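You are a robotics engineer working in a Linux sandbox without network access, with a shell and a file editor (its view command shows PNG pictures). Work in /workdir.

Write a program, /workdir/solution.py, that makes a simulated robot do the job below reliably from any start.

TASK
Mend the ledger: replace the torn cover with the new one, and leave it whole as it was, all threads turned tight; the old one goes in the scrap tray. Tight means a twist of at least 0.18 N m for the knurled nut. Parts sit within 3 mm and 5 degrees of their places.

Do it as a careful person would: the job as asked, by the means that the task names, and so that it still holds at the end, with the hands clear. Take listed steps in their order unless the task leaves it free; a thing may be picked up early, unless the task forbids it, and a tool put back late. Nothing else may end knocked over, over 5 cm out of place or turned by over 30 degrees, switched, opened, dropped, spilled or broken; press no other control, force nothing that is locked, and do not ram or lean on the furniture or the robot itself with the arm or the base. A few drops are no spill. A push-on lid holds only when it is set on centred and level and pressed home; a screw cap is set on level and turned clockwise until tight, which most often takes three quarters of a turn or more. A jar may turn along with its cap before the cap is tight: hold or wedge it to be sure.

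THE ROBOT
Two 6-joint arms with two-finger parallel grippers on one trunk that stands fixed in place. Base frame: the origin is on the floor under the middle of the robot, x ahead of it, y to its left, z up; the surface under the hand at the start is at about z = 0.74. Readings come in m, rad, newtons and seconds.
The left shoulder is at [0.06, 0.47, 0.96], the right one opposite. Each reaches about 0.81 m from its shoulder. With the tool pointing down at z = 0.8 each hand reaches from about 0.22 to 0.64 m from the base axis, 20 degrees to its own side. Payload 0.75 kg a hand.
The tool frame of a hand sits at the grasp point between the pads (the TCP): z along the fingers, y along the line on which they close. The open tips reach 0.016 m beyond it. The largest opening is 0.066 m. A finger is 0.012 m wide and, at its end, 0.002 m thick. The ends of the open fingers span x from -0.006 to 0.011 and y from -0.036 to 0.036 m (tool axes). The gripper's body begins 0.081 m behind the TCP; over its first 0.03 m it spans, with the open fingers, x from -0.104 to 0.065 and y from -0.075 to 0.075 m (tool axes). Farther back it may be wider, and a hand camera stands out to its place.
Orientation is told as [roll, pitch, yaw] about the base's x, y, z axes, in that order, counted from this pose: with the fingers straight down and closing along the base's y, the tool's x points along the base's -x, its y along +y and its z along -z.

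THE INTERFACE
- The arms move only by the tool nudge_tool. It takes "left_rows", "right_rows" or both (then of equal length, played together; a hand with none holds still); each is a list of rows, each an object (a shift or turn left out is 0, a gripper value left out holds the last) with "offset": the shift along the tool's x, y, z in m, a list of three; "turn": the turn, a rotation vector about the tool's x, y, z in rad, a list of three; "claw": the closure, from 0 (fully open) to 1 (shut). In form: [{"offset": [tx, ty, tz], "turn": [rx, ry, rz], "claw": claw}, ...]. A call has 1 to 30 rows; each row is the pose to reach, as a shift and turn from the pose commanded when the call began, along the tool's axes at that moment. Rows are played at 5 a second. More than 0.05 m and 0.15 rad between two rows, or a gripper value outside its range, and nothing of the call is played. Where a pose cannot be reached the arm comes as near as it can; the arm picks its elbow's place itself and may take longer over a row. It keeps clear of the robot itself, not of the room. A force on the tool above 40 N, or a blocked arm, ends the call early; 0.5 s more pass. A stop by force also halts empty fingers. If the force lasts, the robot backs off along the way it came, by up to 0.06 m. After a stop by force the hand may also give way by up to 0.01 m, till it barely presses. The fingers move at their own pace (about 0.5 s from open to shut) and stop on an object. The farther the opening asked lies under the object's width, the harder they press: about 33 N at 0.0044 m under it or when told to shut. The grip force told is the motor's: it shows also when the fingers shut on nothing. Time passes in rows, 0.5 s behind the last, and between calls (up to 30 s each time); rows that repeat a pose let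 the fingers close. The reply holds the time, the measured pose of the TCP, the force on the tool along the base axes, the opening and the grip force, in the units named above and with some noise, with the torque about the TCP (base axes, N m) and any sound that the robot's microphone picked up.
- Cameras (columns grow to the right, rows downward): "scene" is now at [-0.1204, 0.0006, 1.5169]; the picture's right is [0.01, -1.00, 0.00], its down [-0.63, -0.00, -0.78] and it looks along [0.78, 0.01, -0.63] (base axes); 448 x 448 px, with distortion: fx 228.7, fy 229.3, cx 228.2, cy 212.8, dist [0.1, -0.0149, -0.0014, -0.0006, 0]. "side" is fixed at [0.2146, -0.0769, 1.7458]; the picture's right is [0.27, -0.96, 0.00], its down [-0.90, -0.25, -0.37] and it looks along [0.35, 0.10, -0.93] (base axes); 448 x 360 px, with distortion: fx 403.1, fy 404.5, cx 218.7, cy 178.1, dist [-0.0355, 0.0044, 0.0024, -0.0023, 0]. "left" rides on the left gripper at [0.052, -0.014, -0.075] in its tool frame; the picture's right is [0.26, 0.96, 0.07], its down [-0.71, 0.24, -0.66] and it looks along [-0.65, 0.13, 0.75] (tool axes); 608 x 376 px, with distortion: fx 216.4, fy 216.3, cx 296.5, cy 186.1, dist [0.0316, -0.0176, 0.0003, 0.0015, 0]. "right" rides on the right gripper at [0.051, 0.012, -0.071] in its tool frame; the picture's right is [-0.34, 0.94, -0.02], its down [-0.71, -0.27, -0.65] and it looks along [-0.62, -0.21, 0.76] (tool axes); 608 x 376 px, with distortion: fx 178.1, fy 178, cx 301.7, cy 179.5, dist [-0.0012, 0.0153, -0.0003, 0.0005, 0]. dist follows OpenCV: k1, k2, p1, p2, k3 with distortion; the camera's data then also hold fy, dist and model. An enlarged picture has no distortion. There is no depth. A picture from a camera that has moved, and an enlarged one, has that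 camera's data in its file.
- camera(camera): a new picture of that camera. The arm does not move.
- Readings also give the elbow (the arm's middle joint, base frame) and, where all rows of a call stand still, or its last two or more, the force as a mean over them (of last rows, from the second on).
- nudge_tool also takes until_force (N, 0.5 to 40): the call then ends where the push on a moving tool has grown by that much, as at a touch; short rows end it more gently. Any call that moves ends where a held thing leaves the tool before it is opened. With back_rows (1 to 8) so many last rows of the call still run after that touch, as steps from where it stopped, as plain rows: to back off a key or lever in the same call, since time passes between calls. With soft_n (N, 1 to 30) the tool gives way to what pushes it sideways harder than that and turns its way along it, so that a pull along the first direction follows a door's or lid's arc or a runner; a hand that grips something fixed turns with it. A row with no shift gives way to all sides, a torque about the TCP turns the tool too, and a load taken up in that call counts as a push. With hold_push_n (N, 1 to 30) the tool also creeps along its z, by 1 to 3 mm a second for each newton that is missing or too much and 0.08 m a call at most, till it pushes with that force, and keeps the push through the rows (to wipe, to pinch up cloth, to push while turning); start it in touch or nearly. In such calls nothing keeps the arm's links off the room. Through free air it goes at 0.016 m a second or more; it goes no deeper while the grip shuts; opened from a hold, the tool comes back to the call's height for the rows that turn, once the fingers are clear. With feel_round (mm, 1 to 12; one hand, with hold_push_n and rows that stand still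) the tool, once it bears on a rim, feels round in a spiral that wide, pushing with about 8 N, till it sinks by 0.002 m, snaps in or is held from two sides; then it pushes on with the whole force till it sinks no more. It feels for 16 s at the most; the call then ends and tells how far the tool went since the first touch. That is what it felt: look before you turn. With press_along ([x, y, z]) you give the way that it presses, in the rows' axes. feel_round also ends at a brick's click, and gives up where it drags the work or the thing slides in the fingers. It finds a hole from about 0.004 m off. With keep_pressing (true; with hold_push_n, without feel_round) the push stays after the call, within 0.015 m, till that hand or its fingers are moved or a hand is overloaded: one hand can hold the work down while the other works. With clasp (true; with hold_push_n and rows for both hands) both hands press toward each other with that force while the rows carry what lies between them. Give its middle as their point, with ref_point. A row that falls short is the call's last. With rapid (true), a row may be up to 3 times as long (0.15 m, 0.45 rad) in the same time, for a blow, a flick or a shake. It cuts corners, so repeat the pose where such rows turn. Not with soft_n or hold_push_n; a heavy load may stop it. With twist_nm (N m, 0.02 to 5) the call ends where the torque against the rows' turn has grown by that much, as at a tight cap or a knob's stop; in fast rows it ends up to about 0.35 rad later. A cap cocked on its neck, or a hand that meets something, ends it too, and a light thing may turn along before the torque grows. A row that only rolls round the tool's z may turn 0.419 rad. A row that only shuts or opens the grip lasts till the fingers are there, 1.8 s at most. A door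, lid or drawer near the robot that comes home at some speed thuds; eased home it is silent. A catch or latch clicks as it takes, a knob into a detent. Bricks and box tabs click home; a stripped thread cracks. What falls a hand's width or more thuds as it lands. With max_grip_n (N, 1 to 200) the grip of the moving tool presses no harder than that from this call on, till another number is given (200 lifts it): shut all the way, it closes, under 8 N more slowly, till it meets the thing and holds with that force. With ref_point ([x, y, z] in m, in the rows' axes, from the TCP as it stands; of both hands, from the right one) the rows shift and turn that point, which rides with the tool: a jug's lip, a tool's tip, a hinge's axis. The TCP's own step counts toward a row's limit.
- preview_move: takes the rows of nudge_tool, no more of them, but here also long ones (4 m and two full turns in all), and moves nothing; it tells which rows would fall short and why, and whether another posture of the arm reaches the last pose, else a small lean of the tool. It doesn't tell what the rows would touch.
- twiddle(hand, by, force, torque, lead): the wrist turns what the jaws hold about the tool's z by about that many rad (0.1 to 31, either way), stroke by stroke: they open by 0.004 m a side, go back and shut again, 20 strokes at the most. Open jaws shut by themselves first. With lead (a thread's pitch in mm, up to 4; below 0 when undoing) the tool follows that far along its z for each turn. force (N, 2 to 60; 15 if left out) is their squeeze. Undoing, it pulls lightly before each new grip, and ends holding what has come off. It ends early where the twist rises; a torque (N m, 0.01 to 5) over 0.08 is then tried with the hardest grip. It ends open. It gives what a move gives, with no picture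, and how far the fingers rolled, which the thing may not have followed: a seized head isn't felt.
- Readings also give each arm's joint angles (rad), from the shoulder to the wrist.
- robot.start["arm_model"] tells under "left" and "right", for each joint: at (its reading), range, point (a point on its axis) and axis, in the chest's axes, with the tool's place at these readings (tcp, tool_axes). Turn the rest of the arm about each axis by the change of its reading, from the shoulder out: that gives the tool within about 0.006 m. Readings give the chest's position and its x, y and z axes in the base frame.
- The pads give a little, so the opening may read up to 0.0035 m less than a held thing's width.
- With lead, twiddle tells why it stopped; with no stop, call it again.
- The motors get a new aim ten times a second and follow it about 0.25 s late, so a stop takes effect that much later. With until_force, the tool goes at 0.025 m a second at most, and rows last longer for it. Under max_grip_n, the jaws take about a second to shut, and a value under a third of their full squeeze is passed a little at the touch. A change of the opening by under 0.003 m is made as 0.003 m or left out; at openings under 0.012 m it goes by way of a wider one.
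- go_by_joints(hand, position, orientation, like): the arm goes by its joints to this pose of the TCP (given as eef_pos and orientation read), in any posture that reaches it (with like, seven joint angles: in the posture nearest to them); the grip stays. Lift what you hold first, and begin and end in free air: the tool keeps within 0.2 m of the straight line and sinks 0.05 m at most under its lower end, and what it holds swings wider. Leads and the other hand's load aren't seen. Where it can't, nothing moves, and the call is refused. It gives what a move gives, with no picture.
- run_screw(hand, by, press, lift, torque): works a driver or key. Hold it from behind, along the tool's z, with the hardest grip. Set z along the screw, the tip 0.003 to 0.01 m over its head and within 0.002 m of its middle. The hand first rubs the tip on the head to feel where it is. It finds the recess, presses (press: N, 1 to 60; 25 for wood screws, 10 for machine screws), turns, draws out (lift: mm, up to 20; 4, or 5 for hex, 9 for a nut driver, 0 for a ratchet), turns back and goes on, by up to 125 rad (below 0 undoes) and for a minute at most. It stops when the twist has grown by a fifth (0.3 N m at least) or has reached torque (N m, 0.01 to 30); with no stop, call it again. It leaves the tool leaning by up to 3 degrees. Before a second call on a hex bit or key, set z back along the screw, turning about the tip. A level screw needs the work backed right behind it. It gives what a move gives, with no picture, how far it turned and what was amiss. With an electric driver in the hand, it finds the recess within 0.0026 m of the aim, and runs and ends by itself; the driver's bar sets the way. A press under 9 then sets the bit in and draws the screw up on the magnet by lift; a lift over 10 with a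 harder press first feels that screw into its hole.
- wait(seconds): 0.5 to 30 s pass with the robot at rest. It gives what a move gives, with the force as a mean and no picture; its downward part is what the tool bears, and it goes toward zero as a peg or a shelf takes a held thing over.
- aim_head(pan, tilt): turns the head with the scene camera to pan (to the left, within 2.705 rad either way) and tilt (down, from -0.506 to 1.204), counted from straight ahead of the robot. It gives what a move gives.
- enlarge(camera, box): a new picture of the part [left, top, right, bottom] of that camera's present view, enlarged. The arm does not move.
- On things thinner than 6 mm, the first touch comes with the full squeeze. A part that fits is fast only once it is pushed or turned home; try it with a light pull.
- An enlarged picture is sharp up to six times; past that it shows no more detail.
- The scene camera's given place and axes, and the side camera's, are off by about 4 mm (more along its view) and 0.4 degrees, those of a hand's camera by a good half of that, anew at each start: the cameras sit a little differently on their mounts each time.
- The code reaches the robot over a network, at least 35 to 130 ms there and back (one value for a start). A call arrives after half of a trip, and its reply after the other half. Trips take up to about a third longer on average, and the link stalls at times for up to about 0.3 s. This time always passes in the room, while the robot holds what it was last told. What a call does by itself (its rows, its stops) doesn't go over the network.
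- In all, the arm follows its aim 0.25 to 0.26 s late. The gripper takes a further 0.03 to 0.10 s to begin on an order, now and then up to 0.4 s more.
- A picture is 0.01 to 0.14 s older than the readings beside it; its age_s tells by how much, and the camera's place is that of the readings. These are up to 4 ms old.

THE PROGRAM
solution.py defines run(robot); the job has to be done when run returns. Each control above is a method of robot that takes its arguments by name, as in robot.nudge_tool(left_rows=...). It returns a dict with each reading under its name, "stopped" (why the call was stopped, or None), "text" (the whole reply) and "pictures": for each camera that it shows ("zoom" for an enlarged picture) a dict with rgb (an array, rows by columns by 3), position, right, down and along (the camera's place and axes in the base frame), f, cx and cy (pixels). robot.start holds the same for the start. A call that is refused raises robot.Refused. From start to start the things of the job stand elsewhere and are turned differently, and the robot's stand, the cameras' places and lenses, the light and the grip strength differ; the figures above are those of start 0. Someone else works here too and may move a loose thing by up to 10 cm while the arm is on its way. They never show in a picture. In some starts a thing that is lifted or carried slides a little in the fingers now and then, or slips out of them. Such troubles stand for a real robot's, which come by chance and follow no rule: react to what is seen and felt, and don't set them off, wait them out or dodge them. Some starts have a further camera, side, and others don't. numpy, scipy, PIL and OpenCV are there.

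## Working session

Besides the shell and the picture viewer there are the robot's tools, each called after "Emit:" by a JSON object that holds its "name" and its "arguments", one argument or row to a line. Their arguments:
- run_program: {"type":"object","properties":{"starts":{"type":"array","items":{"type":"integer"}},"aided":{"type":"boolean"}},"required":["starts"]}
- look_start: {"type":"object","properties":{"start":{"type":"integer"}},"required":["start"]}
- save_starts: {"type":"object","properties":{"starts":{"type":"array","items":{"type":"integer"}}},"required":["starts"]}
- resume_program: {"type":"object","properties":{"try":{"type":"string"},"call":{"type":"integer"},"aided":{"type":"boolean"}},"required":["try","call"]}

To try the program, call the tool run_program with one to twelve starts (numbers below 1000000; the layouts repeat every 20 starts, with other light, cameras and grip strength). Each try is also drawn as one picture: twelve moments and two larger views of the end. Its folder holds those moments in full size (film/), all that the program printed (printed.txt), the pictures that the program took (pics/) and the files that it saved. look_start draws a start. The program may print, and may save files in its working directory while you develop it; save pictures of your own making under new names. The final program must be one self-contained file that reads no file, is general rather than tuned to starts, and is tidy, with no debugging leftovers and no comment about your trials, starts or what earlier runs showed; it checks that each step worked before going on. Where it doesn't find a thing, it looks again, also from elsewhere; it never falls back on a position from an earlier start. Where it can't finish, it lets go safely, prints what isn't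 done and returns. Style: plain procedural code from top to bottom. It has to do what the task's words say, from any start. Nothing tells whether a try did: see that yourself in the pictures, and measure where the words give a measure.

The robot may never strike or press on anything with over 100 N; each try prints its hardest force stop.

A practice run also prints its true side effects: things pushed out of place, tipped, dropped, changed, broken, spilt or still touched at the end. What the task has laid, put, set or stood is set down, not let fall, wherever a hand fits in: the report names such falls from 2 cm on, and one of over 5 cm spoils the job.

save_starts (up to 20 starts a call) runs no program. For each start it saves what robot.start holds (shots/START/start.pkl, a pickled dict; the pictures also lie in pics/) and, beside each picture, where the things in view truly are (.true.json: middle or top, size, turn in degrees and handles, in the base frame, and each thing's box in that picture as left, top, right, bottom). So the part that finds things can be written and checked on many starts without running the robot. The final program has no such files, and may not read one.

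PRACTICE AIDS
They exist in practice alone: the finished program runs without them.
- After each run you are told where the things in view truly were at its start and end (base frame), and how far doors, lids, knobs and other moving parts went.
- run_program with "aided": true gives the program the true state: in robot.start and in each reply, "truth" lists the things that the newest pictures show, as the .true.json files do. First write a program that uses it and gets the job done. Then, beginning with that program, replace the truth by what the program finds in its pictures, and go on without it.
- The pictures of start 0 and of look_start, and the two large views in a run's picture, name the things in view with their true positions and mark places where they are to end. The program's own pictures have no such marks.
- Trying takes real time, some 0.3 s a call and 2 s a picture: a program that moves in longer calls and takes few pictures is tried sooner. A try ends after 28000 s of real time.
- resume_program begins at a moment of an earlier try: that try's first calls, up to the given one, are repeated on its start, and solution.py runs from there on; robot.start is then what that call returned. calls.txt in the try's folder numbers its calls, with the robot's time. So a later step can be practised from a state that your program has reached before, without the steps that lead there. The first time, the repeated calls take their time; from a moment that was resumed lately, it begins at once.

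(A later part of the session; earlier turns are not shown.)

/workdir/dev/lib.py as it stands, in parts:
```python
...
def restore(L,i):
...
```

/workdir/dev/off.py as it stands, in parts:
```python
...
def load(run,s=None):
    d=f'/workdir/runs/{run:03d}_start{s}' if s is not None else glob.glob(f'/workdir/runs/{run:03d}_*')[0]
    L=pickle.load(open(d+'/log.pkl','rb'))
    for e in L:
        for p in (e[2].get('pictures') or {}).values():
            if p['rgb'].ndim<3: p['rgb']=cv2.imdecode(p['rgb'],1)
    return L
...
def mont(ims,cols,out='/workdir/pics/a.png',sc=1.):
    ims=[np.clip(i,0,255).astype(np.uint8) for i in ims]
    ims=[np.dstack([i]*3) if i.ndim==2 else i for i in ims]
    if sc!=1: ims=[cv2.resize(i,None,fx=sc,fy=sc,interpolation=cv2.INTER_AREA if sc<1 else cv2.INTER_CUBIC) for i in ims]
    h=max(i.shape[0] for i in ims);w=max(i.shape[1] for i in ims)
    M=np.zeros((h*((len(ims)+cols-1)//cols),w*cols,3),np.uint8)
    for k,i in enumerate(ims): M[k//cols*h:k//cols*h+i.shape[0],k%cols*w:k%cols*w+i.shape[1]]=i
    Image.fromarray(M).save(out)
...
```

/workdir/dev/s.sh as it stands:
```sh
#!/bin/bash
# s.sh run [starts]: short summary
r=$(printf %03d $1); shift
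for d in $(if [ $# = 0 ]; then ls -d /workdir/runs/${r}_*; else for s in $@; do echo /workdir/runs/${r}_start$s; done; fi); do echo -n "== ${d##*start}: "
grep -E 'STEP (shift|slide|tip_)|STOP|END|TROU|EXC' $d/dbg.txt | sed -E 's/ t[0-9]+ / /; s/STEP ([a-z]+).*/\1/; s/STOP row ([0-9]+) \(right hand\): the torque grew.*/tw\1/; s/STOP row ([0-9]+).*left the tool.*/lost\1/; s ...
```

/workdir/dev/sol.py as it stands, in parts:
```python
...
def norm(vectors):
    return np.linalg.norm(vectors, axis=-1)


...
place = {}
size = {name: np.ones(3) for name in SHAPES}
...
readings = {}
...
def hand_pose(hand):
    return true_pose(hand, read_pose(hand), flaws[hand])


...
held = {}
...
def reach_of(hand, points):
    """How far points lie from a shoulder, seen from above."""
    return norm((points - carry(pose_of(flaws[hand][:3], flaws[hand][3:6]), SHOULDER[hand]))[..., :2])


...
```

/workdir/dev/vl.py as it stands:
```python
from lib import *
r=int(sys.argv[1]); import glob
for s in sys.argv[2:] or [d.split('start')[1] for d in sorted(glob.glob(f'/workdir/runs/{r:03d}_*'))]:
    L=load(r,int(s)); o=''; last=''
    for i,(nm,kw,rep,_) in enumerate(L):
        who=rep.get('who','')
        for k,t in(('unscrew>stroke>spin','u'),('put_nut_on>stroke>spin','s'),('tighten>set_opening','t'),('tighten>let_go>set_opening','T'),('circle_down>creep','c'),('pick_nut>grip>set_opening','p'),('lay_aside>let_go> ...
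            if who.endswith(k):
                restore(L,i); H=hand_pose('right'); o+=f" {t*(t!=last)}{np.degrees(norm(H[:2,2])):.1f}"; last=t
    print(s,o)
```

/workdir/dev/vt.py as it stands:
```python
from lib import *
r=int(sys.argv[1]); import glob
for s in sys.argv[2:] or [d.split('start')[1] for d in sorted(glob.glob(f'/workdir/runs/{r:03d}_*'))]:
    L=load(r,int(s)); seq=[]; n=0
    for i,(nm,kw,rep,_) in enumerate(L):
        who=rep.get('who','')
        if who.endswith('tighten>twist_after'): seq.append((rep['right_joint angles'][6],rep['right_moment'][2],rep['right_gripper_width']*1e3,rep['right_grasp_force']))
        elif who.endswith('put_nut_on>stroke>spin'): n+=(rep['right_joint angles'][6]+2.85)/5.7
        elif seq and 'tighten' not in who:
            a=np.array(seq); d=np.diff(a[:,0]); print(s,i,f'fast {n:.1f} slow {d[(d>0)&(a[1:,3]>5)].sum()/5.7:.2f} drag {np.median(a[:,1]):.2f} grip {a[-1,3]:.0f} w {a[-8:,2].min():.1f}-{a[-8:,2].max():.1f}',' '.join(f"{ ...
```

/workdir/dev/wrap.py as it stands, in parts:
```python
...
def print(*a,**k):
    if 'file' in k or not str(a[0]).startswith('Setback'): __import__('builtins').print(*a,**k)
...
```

Emit:
{"name": "run_program", "arguments": {
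  "starts": [2,7,8,9,10,11,13,14],
  "aided": true
}}

```text
start 2: the program ran to its end; ended at 1092 s after 763 calls; force stops 0; side effects: none; picture: runs/031_start2/film.png
truly, at the start (base frame, m): back board middle [0.519, -0.246, 0.779], turned -79.0 degrees; page section middle [0.519, -0.248, 0.759], turned -79.0 degrees; page section middle [0.519, -0.248, 0.769], turned -79.0 degrees; new cover middle [0.616, -0.31, 0.755], turned -102.0 degrees; knurled nut middle [0.469, -0.321, 0.806], turned -79.0 degrees; knurled nut middle [0.593, -0.297, 0.807], turned 30.0 degrees; torn cover middle [0.519, -0.246, 0.79], turned -79.0 degrees; scrap tray top [0.484, 0.165, 0.751], turned -66.0 degrees; scrap tray middle [0.484, 0.165, 0.765], turned -66.0 degrees; grooved shelf middle [0.45, -0.675, 0.767], turned -102.0 degrees; partition middle [0.626, -0.646, 0.831], turned -89.0 degrees; partition middle [0.673, -0.645, 0.831], turned -89.0 degrees
truly, at the end (base frame, m): back board middle [0.52, -0.245, 0.775], turned -79.0 degrees; page section middle [0.519, -0.246, 0.755], turned -79.0 degrees; page section middle [0.519, -0.246, 0.764], turned -79.0 degrees; page section middle [0.519, -0.246, 0.774], turned -79.0 degrees; new cover middle [0.52, -0.246, 0.786], turned -79.0 degrees; knurled nut middle [0.47, -0.32, 0.802], turned -96.0 degrees; knurled nut middle [0.594, -0.296, 0.802], turned 15.0 degrees; torn cover middle [0.489, 0.153, 0.759], turned 114.0 degrees; scrap tray top [0.484, 0.165, 0.751], turned -66.0 degrees; guide card middle [0.405, 0.602, 0.796], turned -89.0 degrees; guide card middle [0.404, 0.636, 0.796], turned -89.0 degrees; guide card middle [0.403, 0.669, 0.796], turned -89.0 degrees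; guide card middle [0.403, 0.702, 0.796], turned -89.0 degrees; guide card middle [0.402, 0.736, 0.796], turned -89.0 degrees; guide stand middle [0.403, 0.704, 0.759], turned -89.0 degrees; grooved shelf middle [0.45, -0.675, 0.767], turned -102.0 degrees

start 7: the program ran to its end; ended at 972 s after 683 calls; force stops 0; side effects: none; picture: runs/031_start7/film.png
truly, at the start (base frame, m): back board middle [0.436, -0.129, 0.759], turned -78.0 degrees; page section middle [0.437, -0.131, 0.739], turned -78.0 degrees; page section middle [0.437, -0.131, 0.748], turned -78.0 degrees; page section middle [0.437, -0.131, 0.757], turned -78.0 degrees; new cover middle [0.456, -0.306, 0.738], turned -81.0 degrees; knurled nut middle [0.387, -0.206, 0.787], turned -146.0 degrees; knurled nut middle [0.512, -0.179, 0.786], turned 20.0 degrees; torn cover middle [0.436, -0.129, 0.77], turned -78.0 degrees; scrap tray top [0.489, 0.216, 0.734], turned -89.0 degrees; scrap tray middle [0.489, 0.216, 0.746], turned -89.0 degrees; guide card middle [0.414, 0.466, 0.786], turned -93.0 degrees
truly, at the end (base frame, m): back board middle [0.433, -0.136, 0.759], turned -81.0 degrees; page section middle [0.434, -0.137, 0.739], turned -81.0 degrees; page section middle [0.434, -0.137, 0.748], turned -81.0 degrees; page section middle [0.434, -0.137, 0.757], turned -81.0 degrees; new cover middle [0.434, -0.136, 0.77], turned -81.0 degrees; knurled nut middle [0.38, -0.21, 0.786], turned -152.0 degrees; knurled nut middle [0.506, -0.19, 0.786], turned 9.0 degrees; torn cover middle [0.489, 0.2, 0.742], turned 91.0 degrees; scrap tray top [0.489, 0.216, 0.734], turned -89.0 degrees; guide card middle [0.416, 0.504, 0.786], turned -93.0 degrees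; guide card middle [0.419, 0.542, 0.786], turned -93.0 degrees; guide card middle [0.414, 0.466, 0.786], turned -93.0 degrees; guide card middle [0.421, 0.579, 0.786], turned -93.0 degrees; guide card middle [0.423, 0.617, 0.786], turned -93.0 degrees; guide card middle [0.426, 0.655, 0.786], turned -93.0 degrees; guide stand middle [0.421, 0.579, 0.744], turned -93.0 degrees

start 8: the program ran to its end; ended at 963 s after 691 calls; force stops 0; side effects: none; picture: runs/031_start8/film.png
truly, at the start (base frame, m): back board middle [0.427, -0.06, 0.763], turned -82.0 degrees; page section middle [0.428, -0.062, 0.743], turned -82.0 degrees; page section middle [0.428, -0.062, 0.752], turned -82.0 degrees; new cover middle [0.532, -0.136, 0.739], turned -73.0 degrees; knurled nut middle [0.372, -0.134, 0.793], turned -82.0 degrees; knurled nut middle [0.502, -0.115, 0.794], turned 54.0 degrees; torn cover middle [0.427, -0.059, 0.775], turned -82.0 degrees; scrap tray top [0.417, 0.276, 0.734], turned -77.0 degrees; scrap tray middle [0.417, 0.276, 0.746], turned -77.0 degrees
truly, at the end (base frame, m): back board middle [0.43, -0.061, 0.76], turned -82.0 degrees; page section middle [0.43, -0.062, 0.739], turned -82.0 degrees; page section middle [0.43, -0.062, 0.748], turned -82.0 degrees; page section middle [0.43, -0.062, 0.758], turned -82.0 degrees; new cover middle [0.43, -0.061, 0.771], turned -82.0 degrees; knurled nut middle [0.374, -0.135, 0.787], turned 96.0 degrees; knurled nut middle [0.504, -0.117, 0.787], turned -132.0 degrees; torn cover middle [0.422, 0.264, 0.742], turned 104.0 degrees; scrap tray top [0.417, 0.276, 0.734], turned -77.0 degrees; guide card middle [0.306, 0.67, 0.783], turned -87.0 degrees; guide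 card middle [0.303, 0.706, 0.783], turned -87.0 degrees; guide card middle [0.301, 0.742, 0.783], turned -87.0 degrees; grooved shelf middle [0.416, -0.647, 0.751], turned -87.0 degrees; partition middle [0.573, -0.565, 0.812], turned -87.0 degrees; guide card middle [0.299, 0.777, 0.783], turned -87.0 degrees; guide stand middle [0.299, 0.779, 0.743], turned -87.0 degrees

start 9: the program ran to its end; ended at 1041 s after 721 calls; force stops 0; side effects: none; picture: runs/031_start9/film.png
truly, at the start (base frame, m): back board middle [0.47, -0.127, 0.763], turned -96.0 degrees; page section middle [0.47, -0.128, 0.744], turned -96.0 degrees; page section middle [0.47, -0.128, 0.753], turned -96.0 degrees; new cover middle [0.445, -0.33, 0.743], turned -79.0 degrees; knurled nut middle [0.403, -0.183, 0.789], turned -96.0 degrees; knurled nut middle [0.525, -0.195, 0.789], turned -96.0 degrees; torn cover middle [0.47, -0.127, 0.774], turned -96.0 degrees; scrap tray top [0.535, 0.224, 0.739], turned -70.0 degrees; scrap tray middle [0.535, 0.224, 0.752], turned -70.0 degrees
truly, at the end (base frame, m): back board middle [0.47, -0.134, 0.763], turned -97.0 degrees; page section middle [0.469, -0.135, 0.744], turned -97.0 degrees; page section middle [0.469, -0.135, 0.753], turned -97.0 degrees; page section middle [0.469, -0.135, 0.761], turned -97.0 degrees; new cover middle [0.47, -0.134, 0.774], turned -97.0 degrees; knurled nut middle [0.401, -0.188, 0.789], turned 114.0 degrees; knurled nut middle [0.523, -0.203, 0.789], turned 123.0 degrees; torn cover middle [0.537, 0.221, 0.747], turned 110.0 degrees; scrap tray top [0.535, 0.224, 0.739], turned -70.0 degrees; guide card middle [0.412, 0.599, 0.793], turned -89.0 degrees; guide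 card middle [0.412, 0.638, 0.793], turned -89.0 degrees; guide card middle [0.411, 0.677, 0.793], turned -89.0 degrees; guide card middle [0.41, 0.716, 0.793], turned -89.0 degrees; guide card middle [0.409, 0.755, 0.793], turned -89.0 degrees; guide stand middle [0.41, 0.716, 0.749], turned -89.0 degrees; grooved shelf middle [0.45, -0.712, 0.754], turned -98.0 degrees

start 10: the program ran to its end; ended at 1025 s after 738 calls; force stops 0; side effects: none; picture: runs/031_start10/film.png
truly, at the start (base frame, m): back board middle [0.497, -0.111, 0.767], turned -98.0 degrees; page section middle [0.497, -0.112, 0.748], turned -98.0 degrees; page section middle [0.497, -0.112, 0.757], turned -98.0 degrees; page section middle [0.497, -0.112, 0.765], turned -98.0 degrees; new cover middle [0.476, -0.186, 0.744], turned -111.0 degrees; knurled nut middle [0.429, -0.163, 0.793], turned 135.0 degrees; knurled nut middle [0.548, -0.179, 0.794], turned 121.0 degrees; torn cover middle [0.497, -0.111, 0.777], turned -98.0 degrees; scrap tray top [0.547, 0.135, 0.74], turned 172.0 degrees; partition middle [0.619, -0.55, 0.82], turned -87.0 degrees; partition middle [0.666, -0.547, 0.82], turned -87.0 degrees; grooved shelf middle [0.464, -0.637, 0.755], turned -87.0 degrees; scrap tray middle [0.547, 0.135, 0.755], turned 172.0 degrees; partition middle [0.627, -0.687, 0.82], turned -87.0 degrees; partition stand middle [0.647, -0.618, 0.749], turned -87.0 degrees
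truly, at the end (base frame, m): back board middle [0.497, -0.112, 0.763], turned -98.0 degrees; page section middle [0.496, -0.113, 0.744], turned -98.0 degrees; page section middle [0.496, -0.113, 0.753], turned -98.0 degrees; page section middle [0.496, -0.114, 0.761], turned -98.0 degrees; new cover middle [0.497, -0.112, 0.773], turned -98.0 degrees; knurled nut middle [0.429, -0.165, 0.788], turned -71.0 degrees; knurled nut middle [0.548, -0.181, 0.788], turned -87.0 degrees; torn cover middle [0.535, 0.146, 0.748], turned -7.0 degrees; scrap tray top [0.547, 0.135, 0.74], turned 172.0 degrees; guide card middle [0.357, 0.678, 0.79], turned -87.0 degrees; guide card middle [0.355, 0.714, 0.79], turned -87.0 degrees; guide card middle [0.353, 0.751, 0.79], turned -87.0 degrees; grooved shelf middle [0.464, -0.637, 0.755], turned -87.0 degrees; guide card middle [0.351, 0.788, 0.79], turned -87.0 degrees; guide card middle [0.348, 0.824, 0.79], turned -87.0 degrees; guide stand middle [0.35, 0.789, 0.749], turned -87.0 degrees

start 11: the program ran to its end; ended at 1175 s after 824 calls; force stops 0; side effects: none; picture: runs/031_start11/film.png
truly, at the start (base frame, m): back board middle [0.452, 0.029, 0.775], turned -85.0 degrees; page section middle [0.452, 0.027, 0.754], turned -85.0 degrees; page section middle [0.452, 0.027, 0.764], turned -85.0 degrees; new cover middle [0.461, -0.142, 0.754], turned -85.0 degrees; knurled nut middle [0.392, -0.043, 0.805], turned 179.0 degrees; knurled nut middle [0.523, -0.032, 0.803], turned -85.0 degrees; torn cover middle [0.452, 0.029, 0.787], turned -85.0 degrees; scrap tray top [0.553, 0.345, 0.75], turned -81.0 degrees; scrap tray middle [0.553, 0.345, 0.764], turned -81.0 degrees; guide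 card middle [0.407, 0.589, 0.795], turned -94.0 degrees
truly, at the end (base frame, m): back board middle [0.449, 0.03, 0.775], turned -85.0 degrees; page section middle [0.449, 0.028, 0.754], turned -85.0 degrees; page section middle [0.449, 0.028, 0.764], turned -85.0 degrees; page section middle [0.449, 0.029, 0.773], turned -85.0 degrees; new cover middle [0.45, 0.03, 0.787], turned -85.0 degrees; knurled nut middle [0.389, -0.042, 0.803], turned -63.0 degrees; knurled nut middle [0.521, -0.031, 0.803], turned 34.0 degrees; torn cover middle [0.556, 0.331, 0.758], turned 99.0 degrees; scrap tray top [0.553, 0.345, 0.75], turned -81.0 degrees; guide card middle [0.407, 0.589, 0.795], turned -94.0 degrees; guide card middle [0.409, 0.622, 0.795], turned -94.0 degrees; guide card middle [0.412, 0.656, 0.795], turned -94.0 degrees; guide card middle [0.414, 0.69, 0.795], turned -94.0 degrees; guide card middle [0.417, 0.724, 0.795], turned -94.0 degrees; guide stand middle [0.414, 0.691, 0.758], turned -94.0 degrees; partition middle [0.542, -0.641, 0.828], turned -91.0 degrees

start 13: the program ran to its end; ended at 1079 s after 785 calls; force stops 0; side effects: none; picture: runs/031_start13/film.png
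truly, at the start (base frame, m): back board middle [0.421, -0.034, 0.772], turned -76.0 degrees; page section middle [0.422, -0.035, 0.752], turned -76.0 degrees; page section middle [0.422, -0.035, 0.761], turned -76.0 degrees; page section middle [0.422, -0.035, 0.77], turned -76.0 degrees; new cover middle [0.56, -0.306, 0.752], turned -76.0 degrees; knurled nut middle [0.376, -0.11, 0.798], turned -76.0 degrees; knurled nut middle [0.497, -0.081, 0.799], turned 78.0 degrees; torn cover middle [0.421, -0.034, 0.783], turned -76.0 degrees; scrap tray top [0.407, 0.254, 0.747], turned -88.0 degrees; scrap tray middle [0.407, 0.254, 0.76], turned -88.0 degrees; leaflet middle [0.73, 0.048, 0.873], turned -87.0 degrees
truly, at the end (base frame, m): back board middle [0.422, -0.033, 0.772], turned -76.0 degrees; page section middle [0.422, -0.035, 0.752], turned -76.0 degrees; page section middle [0.422, -0.035, 0.761], turned -76.0 degrees; page section middle [0.422, -0.035, 0.77], turned -76.0 degrees; new cover middle [0.422, -0.034, 0.783], turned -76.0 degrees; knurled nut middle [0.377, -0.11, 0.798], turned 166.0 degrees; knurled nut middle [0.498, -0.08, 0.798], turned -36.0 degrees; torn cover middle [0.41, 0.251, 0.755], turned 92.0 degrees; scrap tray top [0.407, 0.253, 0.747], turned -88.0 degrees; guide card middle [0.289, 0.517, 0.793], turned -115.0 degrees; guide card middle [0.304, 0.547, 0.793], turned -115.0 degrees; guide card middle [0.318, 0.577, 0.793], turned -115.0 degrees; guide card middle [0.332, 0.607, 0.793], turned -115.0 degrees; guide card middle [0.346, 0.638, 0.793], turned -115.0 degrees; guide stand middle [0.332, 0.608, 0.756], turned -115.0 degrees; guide card middle [0.36, 0.668, 0.793], turned -115.0 degrees

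start 14: the program ran to its end; ended at 1319 s after 998 calls; force stops 0; side effects: none; picture: runs/031_start14/film.png
truly, at the start (base frame, m): back board middle [0.423, -0.015, 0.779], turned -103.0 degrees; page section middle [0.423, -0.016, 0.76], turned -103.0 degrees; page section middle [0.423, -0.016, 0.769], turned -103.0 degrees; page section middle [0.423, -0.016, 0.777], turned -103.0 degrees; new cover middle [0.457, -0.093, 0.756], turned -92.0 degrees; knurled nut middle [0.353, -0.059, 0.805], turned 12.0 degrees; knurled nut middle [0.466, -0.085, 0.803], turned -103.0 degrees; torn cover middle [0.423, -0.015, 0.789], turned -103.0 degrees; scrap tray top [0.554, 0.241, 0.753], turned -112.0 degrees; scrap tray middle [0.554, 0.241, 0.767], turned -112.0 degrees
truly, at the end (base frame, m): back board middle [0.417, -0.02, 0.775], turned -103.0 degrees; page section middle [0.416, -0.021, 0.757], turned -103.0 degrees; page section middle [0.416, -0.021, 0.765], turned -103.0 degrees; page section middle [0.416, -0.021, 0.774], turned -103.0 degrees; new cover middle [0.418, -0.02, 0.785], turned -103.0 degrees; knurled nut middle [0.347, -0.064, 0.8], turned 108.0 degrees; knurled nut middle [0.454, -0.096, 0.805], turned 166.0 degrees; torn cover middle [0.55, 0.233, 0.76], turned 68.0 degrees; scrap tray top [0.554, 0.241, 0.753], turned -112.0 degrees; guide card middle [0.502, 0.645, 0.802], turned -94.0 degrees; guide card middle [0.505, 0.681, 0.802], turned -94.0 degrees; scrap tray middle [0.554, 0.241, 0.767], turned -112.0 degrees; guide card middle [0.507, 0.717, 0.802], turned -94.0 degrees; guide card middle [0.51, 0.753, 0.802], turned -94.0 degrees; guide card middle [0.513, 0.789, 0.802], turned -94.0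 degrees; guide stand middle [0.51, 0.755, 0.762], turned -94.0 degrees
Not done: screwing the second nut tight, putting the ledger back in its place
```

```bash
cd /workdir/dev; ./s.sh 31 | cut -c1-700; python vt.py 31; python vl.py 31 14 11 9
```

```text
== 10: 90 slide|114 shift|713 shift|738 END real 1033 cpu 64|
== 11: 90 slide|113 shift|798 shift|824 END real 1226 cpu 47|
== 13: 90 shift|759 shift|785 END real 1140 cpu 38|
== 14: 93 shift|117 slide|126 lost13|126 T:make_room>slide_new_cover>glide|139 slide|703 T:stroke>wind_up>see_brass|729 T:tighten>wind_up>see_brass|756 T:tighten>wind_up>see_brass|783 T:tighten>wind_up>see_brass|807 T:tighten>wind_up>see_brass|831 T:tighten>wind_up>see_brass|858 T:tighten>wind_up>see_brass|884 T:tighten>wind_up>see_brass|911 T:tighten>wind_up>see_brass|935 T:tighten>wind_up>see_brass|962 T:tighten>wind_up>see_brass|989 T:tighten>wind_up>see_brass|998 END real 1121 cpu 72|
== 2: 90 slide|113 shift|737 shift|763 END real 1059 cpu 47|
== 7: 683 END real 939 cpu 39|
== 8: 90 slide|115 slide|665 shift|691 END real 990 cpu 48|
== 9: 721 END real 1017 cpu 32|
10 551 fast 5.0 slow 0.95 drag 0.15 grip 33 w 24.4-24.6 +21 +18 +18 +24 20 25 19 29 23 31 38 36 40 50
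10 703 fast 5.0 slow 1.02 drag 0.16 grip 33 w 24.4-44.4 17 29 40 19 8 11 11 15 37 31 20 35 40 47
11 591 fast 5.0 slow 2.13 drag 0.12 grip 33 w 27.0-27.0 11 5 10 16 18 16 +18 +17 +19 +20 +31 38 48 53
11 788 fast 5.0 slow 2.15 drag 0.12 grip 33 w 27.0-27.0 14 8 12 16 19 14 +15 +8 +10 +15 +15 +27 43 52
13 556 fast 5.0 slow 1.77 drag 0.11 grip 31 w 25.6-26.2 +8 +8 +9 +10 +9 +10 +13 +18 +32 27 33 20 36 42
13 749 fast 5.0 slow 1.82 drag 0.12 grip 29 w 25.6-26.2 +7 +9 +8 +10 +13 +17 +22 25 30 34 23 28 38 47
14 652 fast 5.0 slow 2.18 drag 0.15 grip 33 w 23.7-23.7 17 13 +18 +20 +20 +24 +29 32 37 31 38 38 43 41
2 555 fast 5.0 slow 1.49 drag 0.14 grip 33 w 25.9-26.0 +10 +8 +9 +4 +5 +12 +17 +27 34 26 41 33 37 58
2 724 fast 5.0 slow 1.50 drag 0.12 grip 34 w 25.8-25.9 +15 +13 +8 +11 +12 +5 +8 +10 +11 +8 +10 +21 +42 53
7 512 fast 5.0 slow 1.44 drag 0.14 grip 31 w 26.9-26.9 +17 +13 +15 +11 +9 +11 +10 +12 +15 +11 +19 +23 +42 45
7 669 fast 5.0 slow 1.47 drag 0.13 grip 31 w 26.5-26.5 +16 +19 +12 +18 +10 +12 +11 +11 +15 +9 +12 +22 +45 45
8 523 fast 5.0 slow 0.86 drag 0.15 grip 33 w 26.8-26.8 +11 +9 +16 +17 +13 +16 +24 25 22 31 33 35 37 48
8 655 fast 5.0 slow 0.88 drag 0.14 grip 33 w 26.8-26.9 +7 +8 +11 +18 +11 +15 +18 +27 21 33 35 35 37 51
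9 532 fast 5.0 slow 1.88 drag 0.14 grip 33 w 25.2-25.7 +22 11 24 15 13 28 29 31 35 31 24 25 40 47
9 707 fast 5.0 slow 1.85 drag 0.12 grip 33 w 25.5-25.5 +13 +9 +11 +10 +15 +15 +23 21 18 24 26 33 38 44
14  u0.7 0.9 0.7 1.0 1.4 1.5 1.5 1.1 a0.2 u0.8 0.9 0.9 1.1 0.9 1.1 0.9 0.8 a0.1 c0.8 n0.5 p0.8 c0.5 s1.0 1.0 0.9 1.3 1.4 t1.0 0.8 1.7 T0.9 p0.6 c0.3
11  u1.0 1.2 1.2 1.7 1.9 2.4 2.5 2.6 a0.4 u0.8 1.1 1.1 1.5 1.3 1.7 1.7 1.4 a0.7 c0.7 n0.2 p1.2 c0.4 s1.0 1.4 1.5 1.4 2.0 t0.9 1.0 1.0 T0.9 p1.5 c0.3 s1.6 1.7 2.1 2.0 2.0 t1.1 1.1 1.0 T1.0
9  u0.6 0.7 0.6 0.3 0.5 0.8 0.6 0.8 a0.3 u1.0 1.0 1.1 1.2 1.2 1.0 1.1 1.3 a0.4 c0.7 n0.4 p0.7 c0.6 s0.9 1.0 0.9 1.0 1.1 t1.1 1.1 T1.3 p0.9 c0.1 s1.4 1.4 1.5 1.7 2.2 t1.3 1.2 T0.7
```

```bash
cd /workdir/dev; awk '$1>=660 && $1<=760' ../runs/031_start14/dbg.txt | grep -v "fit tray\|ledger+ 0.[0-9]* [0-9][0-9][0-9]" | cut -c1-150; python v.py 31 14 690 705 | cut -c1-150; python - <<'E'
from lib import *
L=load(31,14)
ims=[]
for i in range(686,732):
    if L[i][0]=='enlarge' and L[i][1]['camera']=='right':
        im=list(L[i][2]['pictures'].values())[0]['rgb']; ims.append(im)
        ims.append(cv2.resize(cv2.imread(glob.glob(f'../runs/031_start14/fits/{i:04d}*')[0])[...,::-1],im.shape[1::-1])); print(i)
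mont(ims[-6:],2)
E
```

```text
667 t934   fit nut1 0.86 13 d [ 0.2 -1.5 -1.8] [0. 0. 0.] -> [ 482.3 -358.   734.3] 0.0 0.0
673 t945   fit tip1 0.93 4 d [-0.5  0.5  0.2] [0. 0. 0.] -> [468.5 -96.2 780.1] -13.8 0.0
680 t954   fit nut1 0.90 7 d [-0.5  0.  -0.7] [-0. -0. -0.] -> [471.2 -91.  837.8] -1.5 0.5
682 t955   fit tip1 0.96 4 d [-0.3  0.   0.1] [0. 0. 0.] -> [468.3 -96.2 780.1] -13.8 0.0
695 t974   fit nut1 0.74 13 d [-6.  -2.8 -0.3] [ 0.  0. -0.] -> [462.4 -97.8 785.3] -13.7 0.1
703 t984   fit nut1 0.26 14 d [-0.4 -1.   0.3] [ 0.  0. -0.] -> [461.6 -98.8 785.9] -13.7 0.1
703 t984 TROUBLE the second nut isn't where it should be attempt>put_nut_on>stroke>wind_up>see_brass
706 t989 STEP put_nut_on nut1
722 t1004   fit nut1 0.54 13 d [-5.1 -0.9  0.1] [-0.  0.  0.] -> [464.  -96.4 780. ] -13.7 0.1
726 t1009 STEP tighten nut1
729 t1013   fit nut1 0.24 16 d [-2.1 -3.5  1.8] [-0.  0.  0.] -> [461.1 -99.4 781.7] -13.7 0.1
729 t1013 TROUBLE the second nut isn't where it should be attempt>put_nut_on>tighten>wind_up>see_brass
732 t1018 STEP put_nut_on nut1
748 t1033   fit nut1 0.55 13 d [-4.9 -0.9  0.1] [-0.  0.  0.] -> [464.1 -96.3 780.2] -13.7 0.2
753 t1039 STEP tighten nut1
756 t1044   fit nut1 0.21 15 d [-1.6 -3.5  2.2] [-0.  0.  0.] -> [461.7 -99.3 782.2] -13.7 0.2
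756 t1044 TROUBLE the second nut isn't where it should be attempt>put_nut_on>tighten>wind_up>see_brass
759 t1048 STEP put_nut_on nut1
690 move_over>travel r [468.8 -95.7 859.2] F [14 13 -1] Mz -0.02 w 44.2 
    690 TRUE back [ 416  -22  775 -104    0] new  [ 417  -21  785 -104    0] knur [346 -65 800   0   0] knur [451 -94 807   0  45] torn [550 233 760  
691 move_over>glide r [468.3 -96.  839.5] F [1 2 4] Mz -0.08 w 44.2 
696 reach_nut>glide r [463.2 -98.4 808.3] F [2 2 3] Mz 0.02 w 44.2 
697 settle>creep r [463.1 -96.4 803.6] F [-8 -8  3] Mz -0.11 w 44.2 
698 settle>creep r [464.9 -97.  803.8] F [ 6  6 -3] Mz 0.01 w 44.2 
699 settle>creep r [464.2 -95.9 804. ] F [ 5  4 -4] Mz 0.17 w 44.2 
700 settle>creep r [464.1 -97.  803.8] F [ 6  6 -4] Mz -0.16 w 44.2 
701 wind_up>spin r [ 461.1 -100.5  802.9] F [ 2  2 -1] Mz -0.09 w 44.2 
704 let_go>set_opening l [ 282.2  516.4 1040.1] F [0 0 0] Mz 0.06 w 47.4 
705 let_go>set_opening r [ 458.9 -101.7  801.5] F [-7 -6 -1] Mz -0.02 w 47.0 
695
703
722
729
```

View /workdir/pics/a.png

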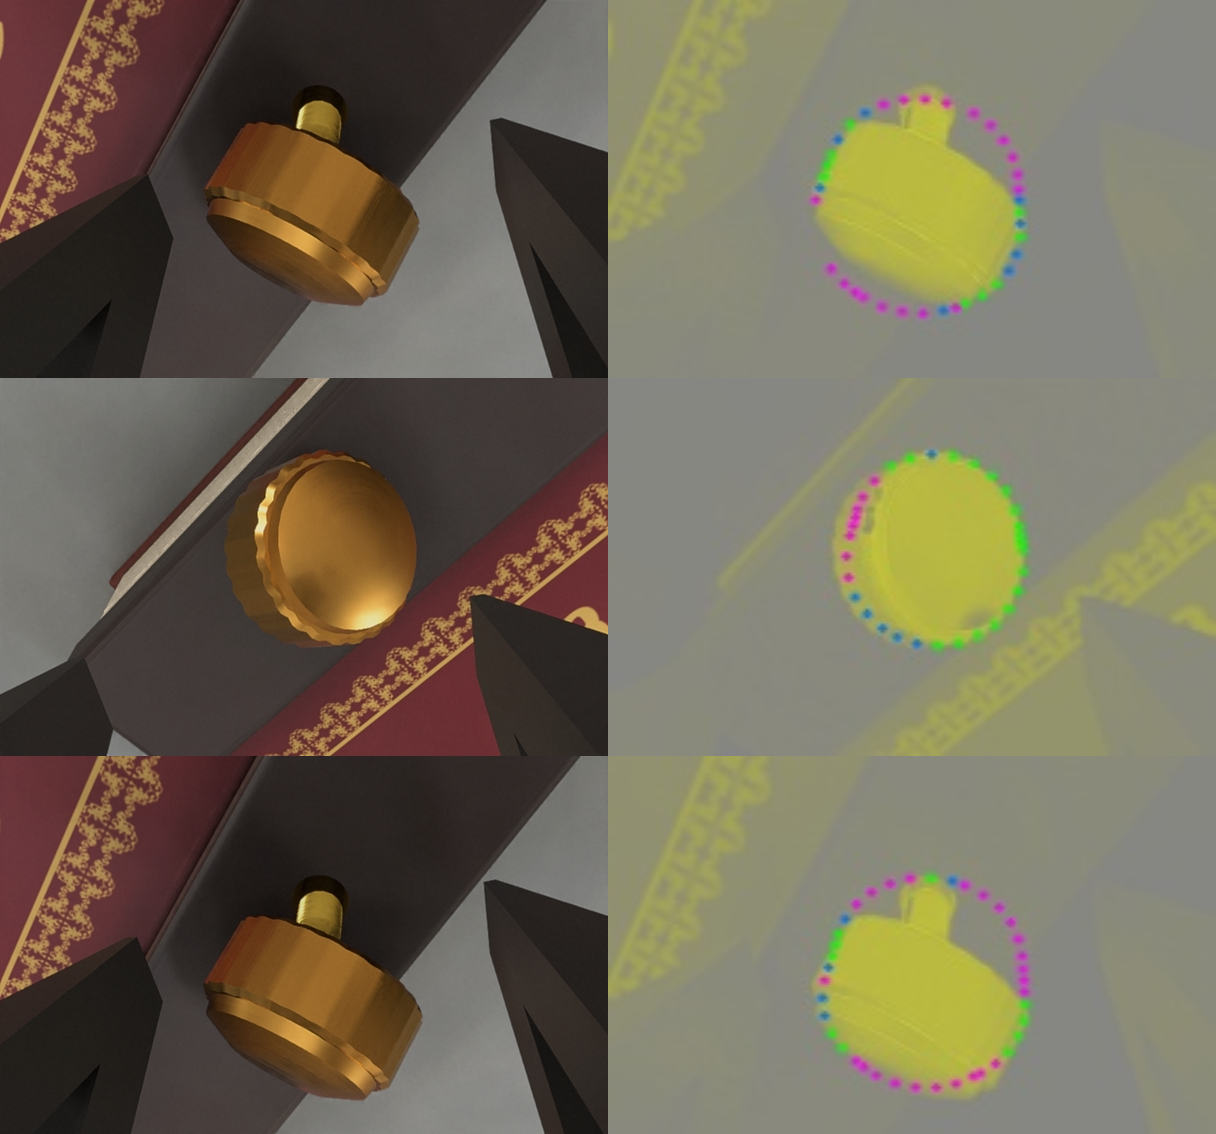

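```bash
cd /workdir/dev; cat > vs.py <<'E'
from lib import *
import glob
for r in map(int,sys.argv[1:]):
  for s in [int(d.split('start')[1]) for d in sorted(glob.glob(f'/workdir/runs/{r:03d}_*'))]:
    L=load(r,s)
    for i,(nm,kw,rep,_) in enumerate(L):
        if rep.get('who','').endswith('set_nut_on>circle_down>creep') and not L[i+1][2]['who'].endswith('circle_down>creep'):
            restore(L,i); name=held['right'][0]; post=place[name.replace('nut','tip')].copy(); G=held['right'][1].copy(); o=f"{r} {s:2d} {i} s{size[name][0]:.2f} r{reach_of('right',post[:3,3]):.2f} g{(G[:3,3]*1e3).round(1)}"
            for k in range(i-1,i+3):
                restore(L,k); d=((hand_pose('right')@G)[:3,3]-post[:3,3])*1e3; o+=f" |{d[0]:4.1f} {d[1]:4.1f} {d[2]:4.1f} F{readings['right_ft_force'][2]:3.0f}"
                T=[t for t in L[k][2].get('truth') or [] if 'nut' in t['name'] and norm(np.array(t['centre'][:2])-post[:2,3])<.04]
                if T: o+=f" t{T[0].get('tilt',0) or 0:.0f}"
            print(o)
E
python vs.py 30 31; python v.py 31 14 668 690 | cut -c1-150
```

```text
30  0 447 s1.05 r0.45 g[ 3.5  0.4 18.9] |-1.5 -1.1 11.6 F -5 t1 | 0.4  0.4  5.9 F  1 t0 | 0.5  0.4  5.8 F  5 t0 |-0.2  0.0  5.8 F -0 t0
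30  0 697 s1.05 r0.54 g[ 3.   0.3 19.3] | 0.2  0.3 12.9 F  1 t0 |-0.9 -0.1  6.2 F  2 t0 |-1.0 -0.1  6.1 F  5 t0 |-1.0  0.1  6.2 F -0 t0
30  1 435 s1.07 r0.42 g[ 2.1  0.6 17.9] | 0.1 -0.8 13.4 F -3 t0 | 0.4 -0.1  7.3 F  4 t0 | 0.4 -0.1  7.3 F  8 t0 | 0.3 -0.0  7.2 F -1 t0
30  1 642 s1.07 r0.49 g[ 4.2  0.2 19.5] |-0.7 -0.7 13.9 F  2 t1 | 0.2  0.7  7.6 F  4 t0 | 0.2  0.8  7.6 F  5 t0 | 7.3  2.7 56.3 F -6 t1
30  1 661 s1.07 r0.48 g[ 4.7  0.1 19.8] |-1.0 -1.6 12.9 F -5 t1 | 0.0  0.4  7.5 F  6 t0 | 0.1  0.4  7.5 F  7 t0 | 0.6  0.9  7.4 F -1 t0
30 12 420 s0.96 r0.51 g[ 3.1  0.4 18.1] |-0.5  0.2 13.9 F  2 t0 | 0.3  0.4  6.1 F  1 t0 | 0.3  0.3  6.0 F  6 t0 | 0.5  0.7  6.1 F -0 t0
30 12 623 s0.96 r0.54 g[ 4.5 -0.1 17.6] | 0.1 -0.4 13.5 F  2 t0 | 0.9  0.7  7.3 F  1 t1 | 0.8  0.6  5.4 F  2 t0 | 1.2  0.1  5.5 F -1 t0
30  3 445 s1.05 r0.43 g[ 3.2  0.2 22.2] | 0.2 -0.5 13.4 F  2 t1 | 0.5  0.2  6.4 F  2 t0 | 0.5  0.2  6.2 F  7 t0 | 0.4  0.5  6.2 F -1 t0
30  3 613 s1.05 r0.53 g[ 2.6  0.2 20.7] | 0.2  0.2 12.3 F -4 t1 | 0.7  0.5  6.5 F  3 t0 | 0.7  0.6  6.5 F  5 t0 | 0.5  0.9  6.5 F -1 t0
30  6 432 s1.00 r0.46 g[ 3.8  0.2 19.7] | 0.2 -0.3 14.0 F  3 t1 |-0.8 -0.6  5.9 F  2 t0 |-0.6 -0.5  5.8 F  6 t0 |-1.3 -1.1  5.9 F -1 t0
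30  6 592 s1.00 r0.55 g[ 3.  -0.1 18.7] |-0.2  0.0 14.3 F  2 t0 | 1.5 -0.8  8.8 F  1 t1 | 1.2 -0.5  8.3 F  4 t0 | 4.7  3.2 56.3 F -2 t1
30  6 608 s1.00 r0.55 g[ 3.2  0.2 18.5] |-0.0 -0.2 13.1 F  2 t0 | 1.1  0.6  7.4 F  4 t0 | 1.1  0.6  7.4 F  3 t0 | 1.2  0.5  7.4 F  1 t0
31 10 451 s0.97 r0.46 g[ 3.   0.3 20. ] |-0.4 -0.7 13.5 F  3 t1 | 1.0 -0.2  7.5 F  3 t1 |-0.1 -0.8  4.8 F  3 t0 |-0.4 -0.9  4.8 F -2 t0
31 10 586 s0.97 r0.54 g[ 2.9  0.6 19.4] |-0.9 -0.2 13.2 F -2 t1 |-1.2 -0.1  5.9 F  2 t1 |-1.2 -0.5  4.6 F  3 t0 |-1.2 -0.4  4.6 F -1 t0
31 11 435 s1.06 r0.49 g[ 4.   0.  18.8] |-1.0 -1.3 11.9 F -5 t1 | 0.7  0.1  7.7 F  3 t1 | 0.8  0.1  6.4 F  2 t0 | 1.0  0.5  6.4 F -0 t0
31 11 630 s1.06 r0.54 g[ 3.6 -0.  18.6] | 0.1 -0.0 11.4 F -5 t1 | 1.3 -0.3  9.0 F  3 t1 | 0.2 -0.3  6.4 F  2 t0 | 0.6 -1.3  6.7 F -2 t0
31 13 422 s1.01 r0.45 g[ 3.5  0.3 19.2] | 0.6  0.6 13.6 F -5 t1 |-0.0 -0.1  5.7 F  2 t0 | 0.1 -0.0  5.7 F  6 t0 | 0.0 -0.5  5.7 F -0 t0
31 13 592 s1.01 r0.54 g[ 2.7 -0.1 19.3] |-0.2 -0.7 12.6 F -4 t1 | 0.8  0.5  8.3 F  3 t1 | 0.9  0.2  8.2 F  4 t1 | 3.9  5.3 58.6 F -0 t1
31 13 608 s1.01 r0.54 g[ 3.1  0.2 19.1] | 0.3 -0.5 12.9 F  2 t1 |-0.1 -0.0  7.3 F  2 t1 | 0.1  0.2  6.2 F  2 t0 | 0.3 -0.4  6.4 F -0 t0
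31 14 484 s0.93 r0.50 g[ 2.5  0.1 20.2] |-0.1 -0.2 13.0 F -3 t1 | 0.6 -0.2  7.2 F  1 t2 | 0.7 -0.0  5.5 F  3 t0 | 1.0  0.8  5.8 F  0 t0
31 14 685 s0.93 r0.55 g[ 2.4 -0.1 21.8] | 0.9 -0.2 13.0 F  1 t1 | 1.0 -0.7  7.2 F  3 t1 | 2.0  0.5  7.2 F  4 t1 | 2.8  1.1  7.0 F  0 t45
31  2 429 s1.01 r0.42 g[ 0.7  0.4 19.6] |-0.2  0.3 14.4 F  4 t1 |-0.4 -0.3  5.8 F  1 t0 |-0.3 -0.4  5.8 F  7 t0 | 0.3 -0.0  5.8 F -1 t0
31  2 589 s1.01 r0.53 g[ 2.4  0.1 19.3] |-0.6 -0.0 13.6 F  1 t1 | 0.6  0.0  8.9 F  3 t0 | 0.2 -0.2  8.5 F  3 t0 | 4.7  2.4 54.1 F -2 t1
31  2 605 s1.01 r0.53 g[ 2.3  0.3 19.2] | 0.5 -0.2 13.4 F  3 t0 |-0.2 -0.5  8.4 F  2 t1 |-0.6 -0.5  6.1 F  2 t0 |-1.9 -0.8  6.6 F -1 t0
31  7 383 s1.03 r0.41 g[ 4.1  0.3 19.2] |-0.6 -0.8 14.0 F  3 t1 |-0.1 -0.2  5.8 F  2 t0 |-0.1 -0.2  5.7 F  7 t0 |-0.2 -0.0  5.8 F -0 t0
31  7 550 s1.03 r0.52 g[ 3.2  0.2 19.2] | 0.7  0.1 14.0 F  1 t1 |-0.7 -0.4  8.5 F  1 t1 |-0.7 -0.6  5.9 F  2 t0 |-0.7 -0.6  5.9 F -1 t0
31  8 428 s1.05 r0.43 g[ 2.2  0.4 21.9] |-0.4 -0.6 12.8 F -6 t1 |-0.1  0.2  5.3 F  2 t0 |-0.1  0.3  5.2 F  8 t0 |-0.2  0.1  5.2 F -2 t0
31  8 560 s1.05 r0.52 g[ 1.1  0.2 19.4] | 0.1 -0.6 12.8 F -4 t0 |-0.3  0.2  5.8 F  1 t0 |-0.3  0.2  5.8 F  5 t0 |-0.3  0.2  5.7 F -1 t0
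31  9 389 s0.99 r0.45 g[ 3.2 -0.  19.2] |-0.3  0.4 13.0 F -4 t0 | 0.7 -0.1  7.6 F  1 t1 | 0.9 -0.2  5.9 F  4 t0 | 0.2 -0.4  5.9 F -1 t0
31  9 572 s0.99 r0.54 g[ 3.  -0.  17.9] | 0.0  0.3 13.5 F -0 t0 |-0.4 -0.7  8.2 F  2 t1 |-0.6 -0.6  6.2 F  2 t0 |-0.6 -0.6  6.2 F -0 t0
668 reach_nut>glide r [ 479.7 -357.1  757.2] F [0 1 3] Mz -0.09 w 43.5 
    668 TRUE back [ 416  -22  775 -104    0] new  [ 417  -21  785 -104    0] knur [346 -65 800   0   0] knur [ 472 -354  756    0    0] torn [550 233 
669 settle>creep r [ 483.7 -357.3  756.1] F [-3  0  3] Mz 0.06 w 43.5 
670 grip>set_opening r [ 482.7 -356.9  755.9] F [-3  0  0] Mz 0.0 w 24.0 
671 move_over>glide r [474.2 -90.9 858.8] F [-13 -12  -1] Mz -0.11 w 24.0 
    671 TRUE knur [462 -89 858   0   1]
674 set_nut_on>glide r [446.  -90.6 816.4] F [13 12 -4] Mz 0.08 w 24.0 
    674 TRUE knur [434 -89 816   0   1]
675 touch_down>glide r [445.5 -89.6 804.6] F [1 1 3] Mz -0.03 w 24.0 
    675 TRUE knur [346 -65 800   0   0] knur [434 -88 804   0   1]
676 touch_down>creep r [446.4 -90.1 800.4] F [ -9 -10   6] Mz 0.1 w 24.0 
    676 TRUE knur [435 -88 800   0   1]
677 set_nut_on>touch_down r [447.3 -89.1 801.7] F [5 4 0] Mz -0.03 w 24.0 
678 set_nut_on>glide r [472.4 -89.8 859.7] F [-14 -12  -1] Mz 0.02 w 24.0 
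    678 TRUE knur [461 -88 859   0   1]
    679 TRUE knur [346 -65 800   0   0]
683 set_nut_on>glide r [469.3 -94.8 817.1] F [1 1 2] Mz -0.07 w 24.0 
    683 TRUE knur [458 -93 817   0   1]
684 settle>creep r [470.8 -94.6 814.7] F [-2 -2  1] Mz 0.01 w 24.0 
    684 TRUE knur [459 -93 814   0   1]
685 circle_down>creep r [471.  -95.1 808.9] F [2 1 3] Mz 0.11 w 24.0 
    685 TRUE knur [459 -93 809   0   1]
686 set_nut_on>creep r [471.9 -94.  808.9] F [-2 -3  4] Mz 0.02 w 24.0 
    686 TRUE knur [346 -65 800   0   0]
687 let_go>set_opening r [472.6 -93.5 808.8] F [8 7 0] Mz 0.02 w 44.2 
    687 TRUE knur [451 -94 807   0  45]
688 reach_nut>set_opening r [472.6 -93.5 808.8] F [ 1  1 -1] Mz 0.01 w 44.2 
689 withdraw>glide r [472.6 -93.3 854.8] F [ 1  1 -4] Mz -0.03 w 44.2 
690 move_over>travel r [468.8 -95.7 859.2] F [14 13 -1] Mz -0.02 w 44.2 
```

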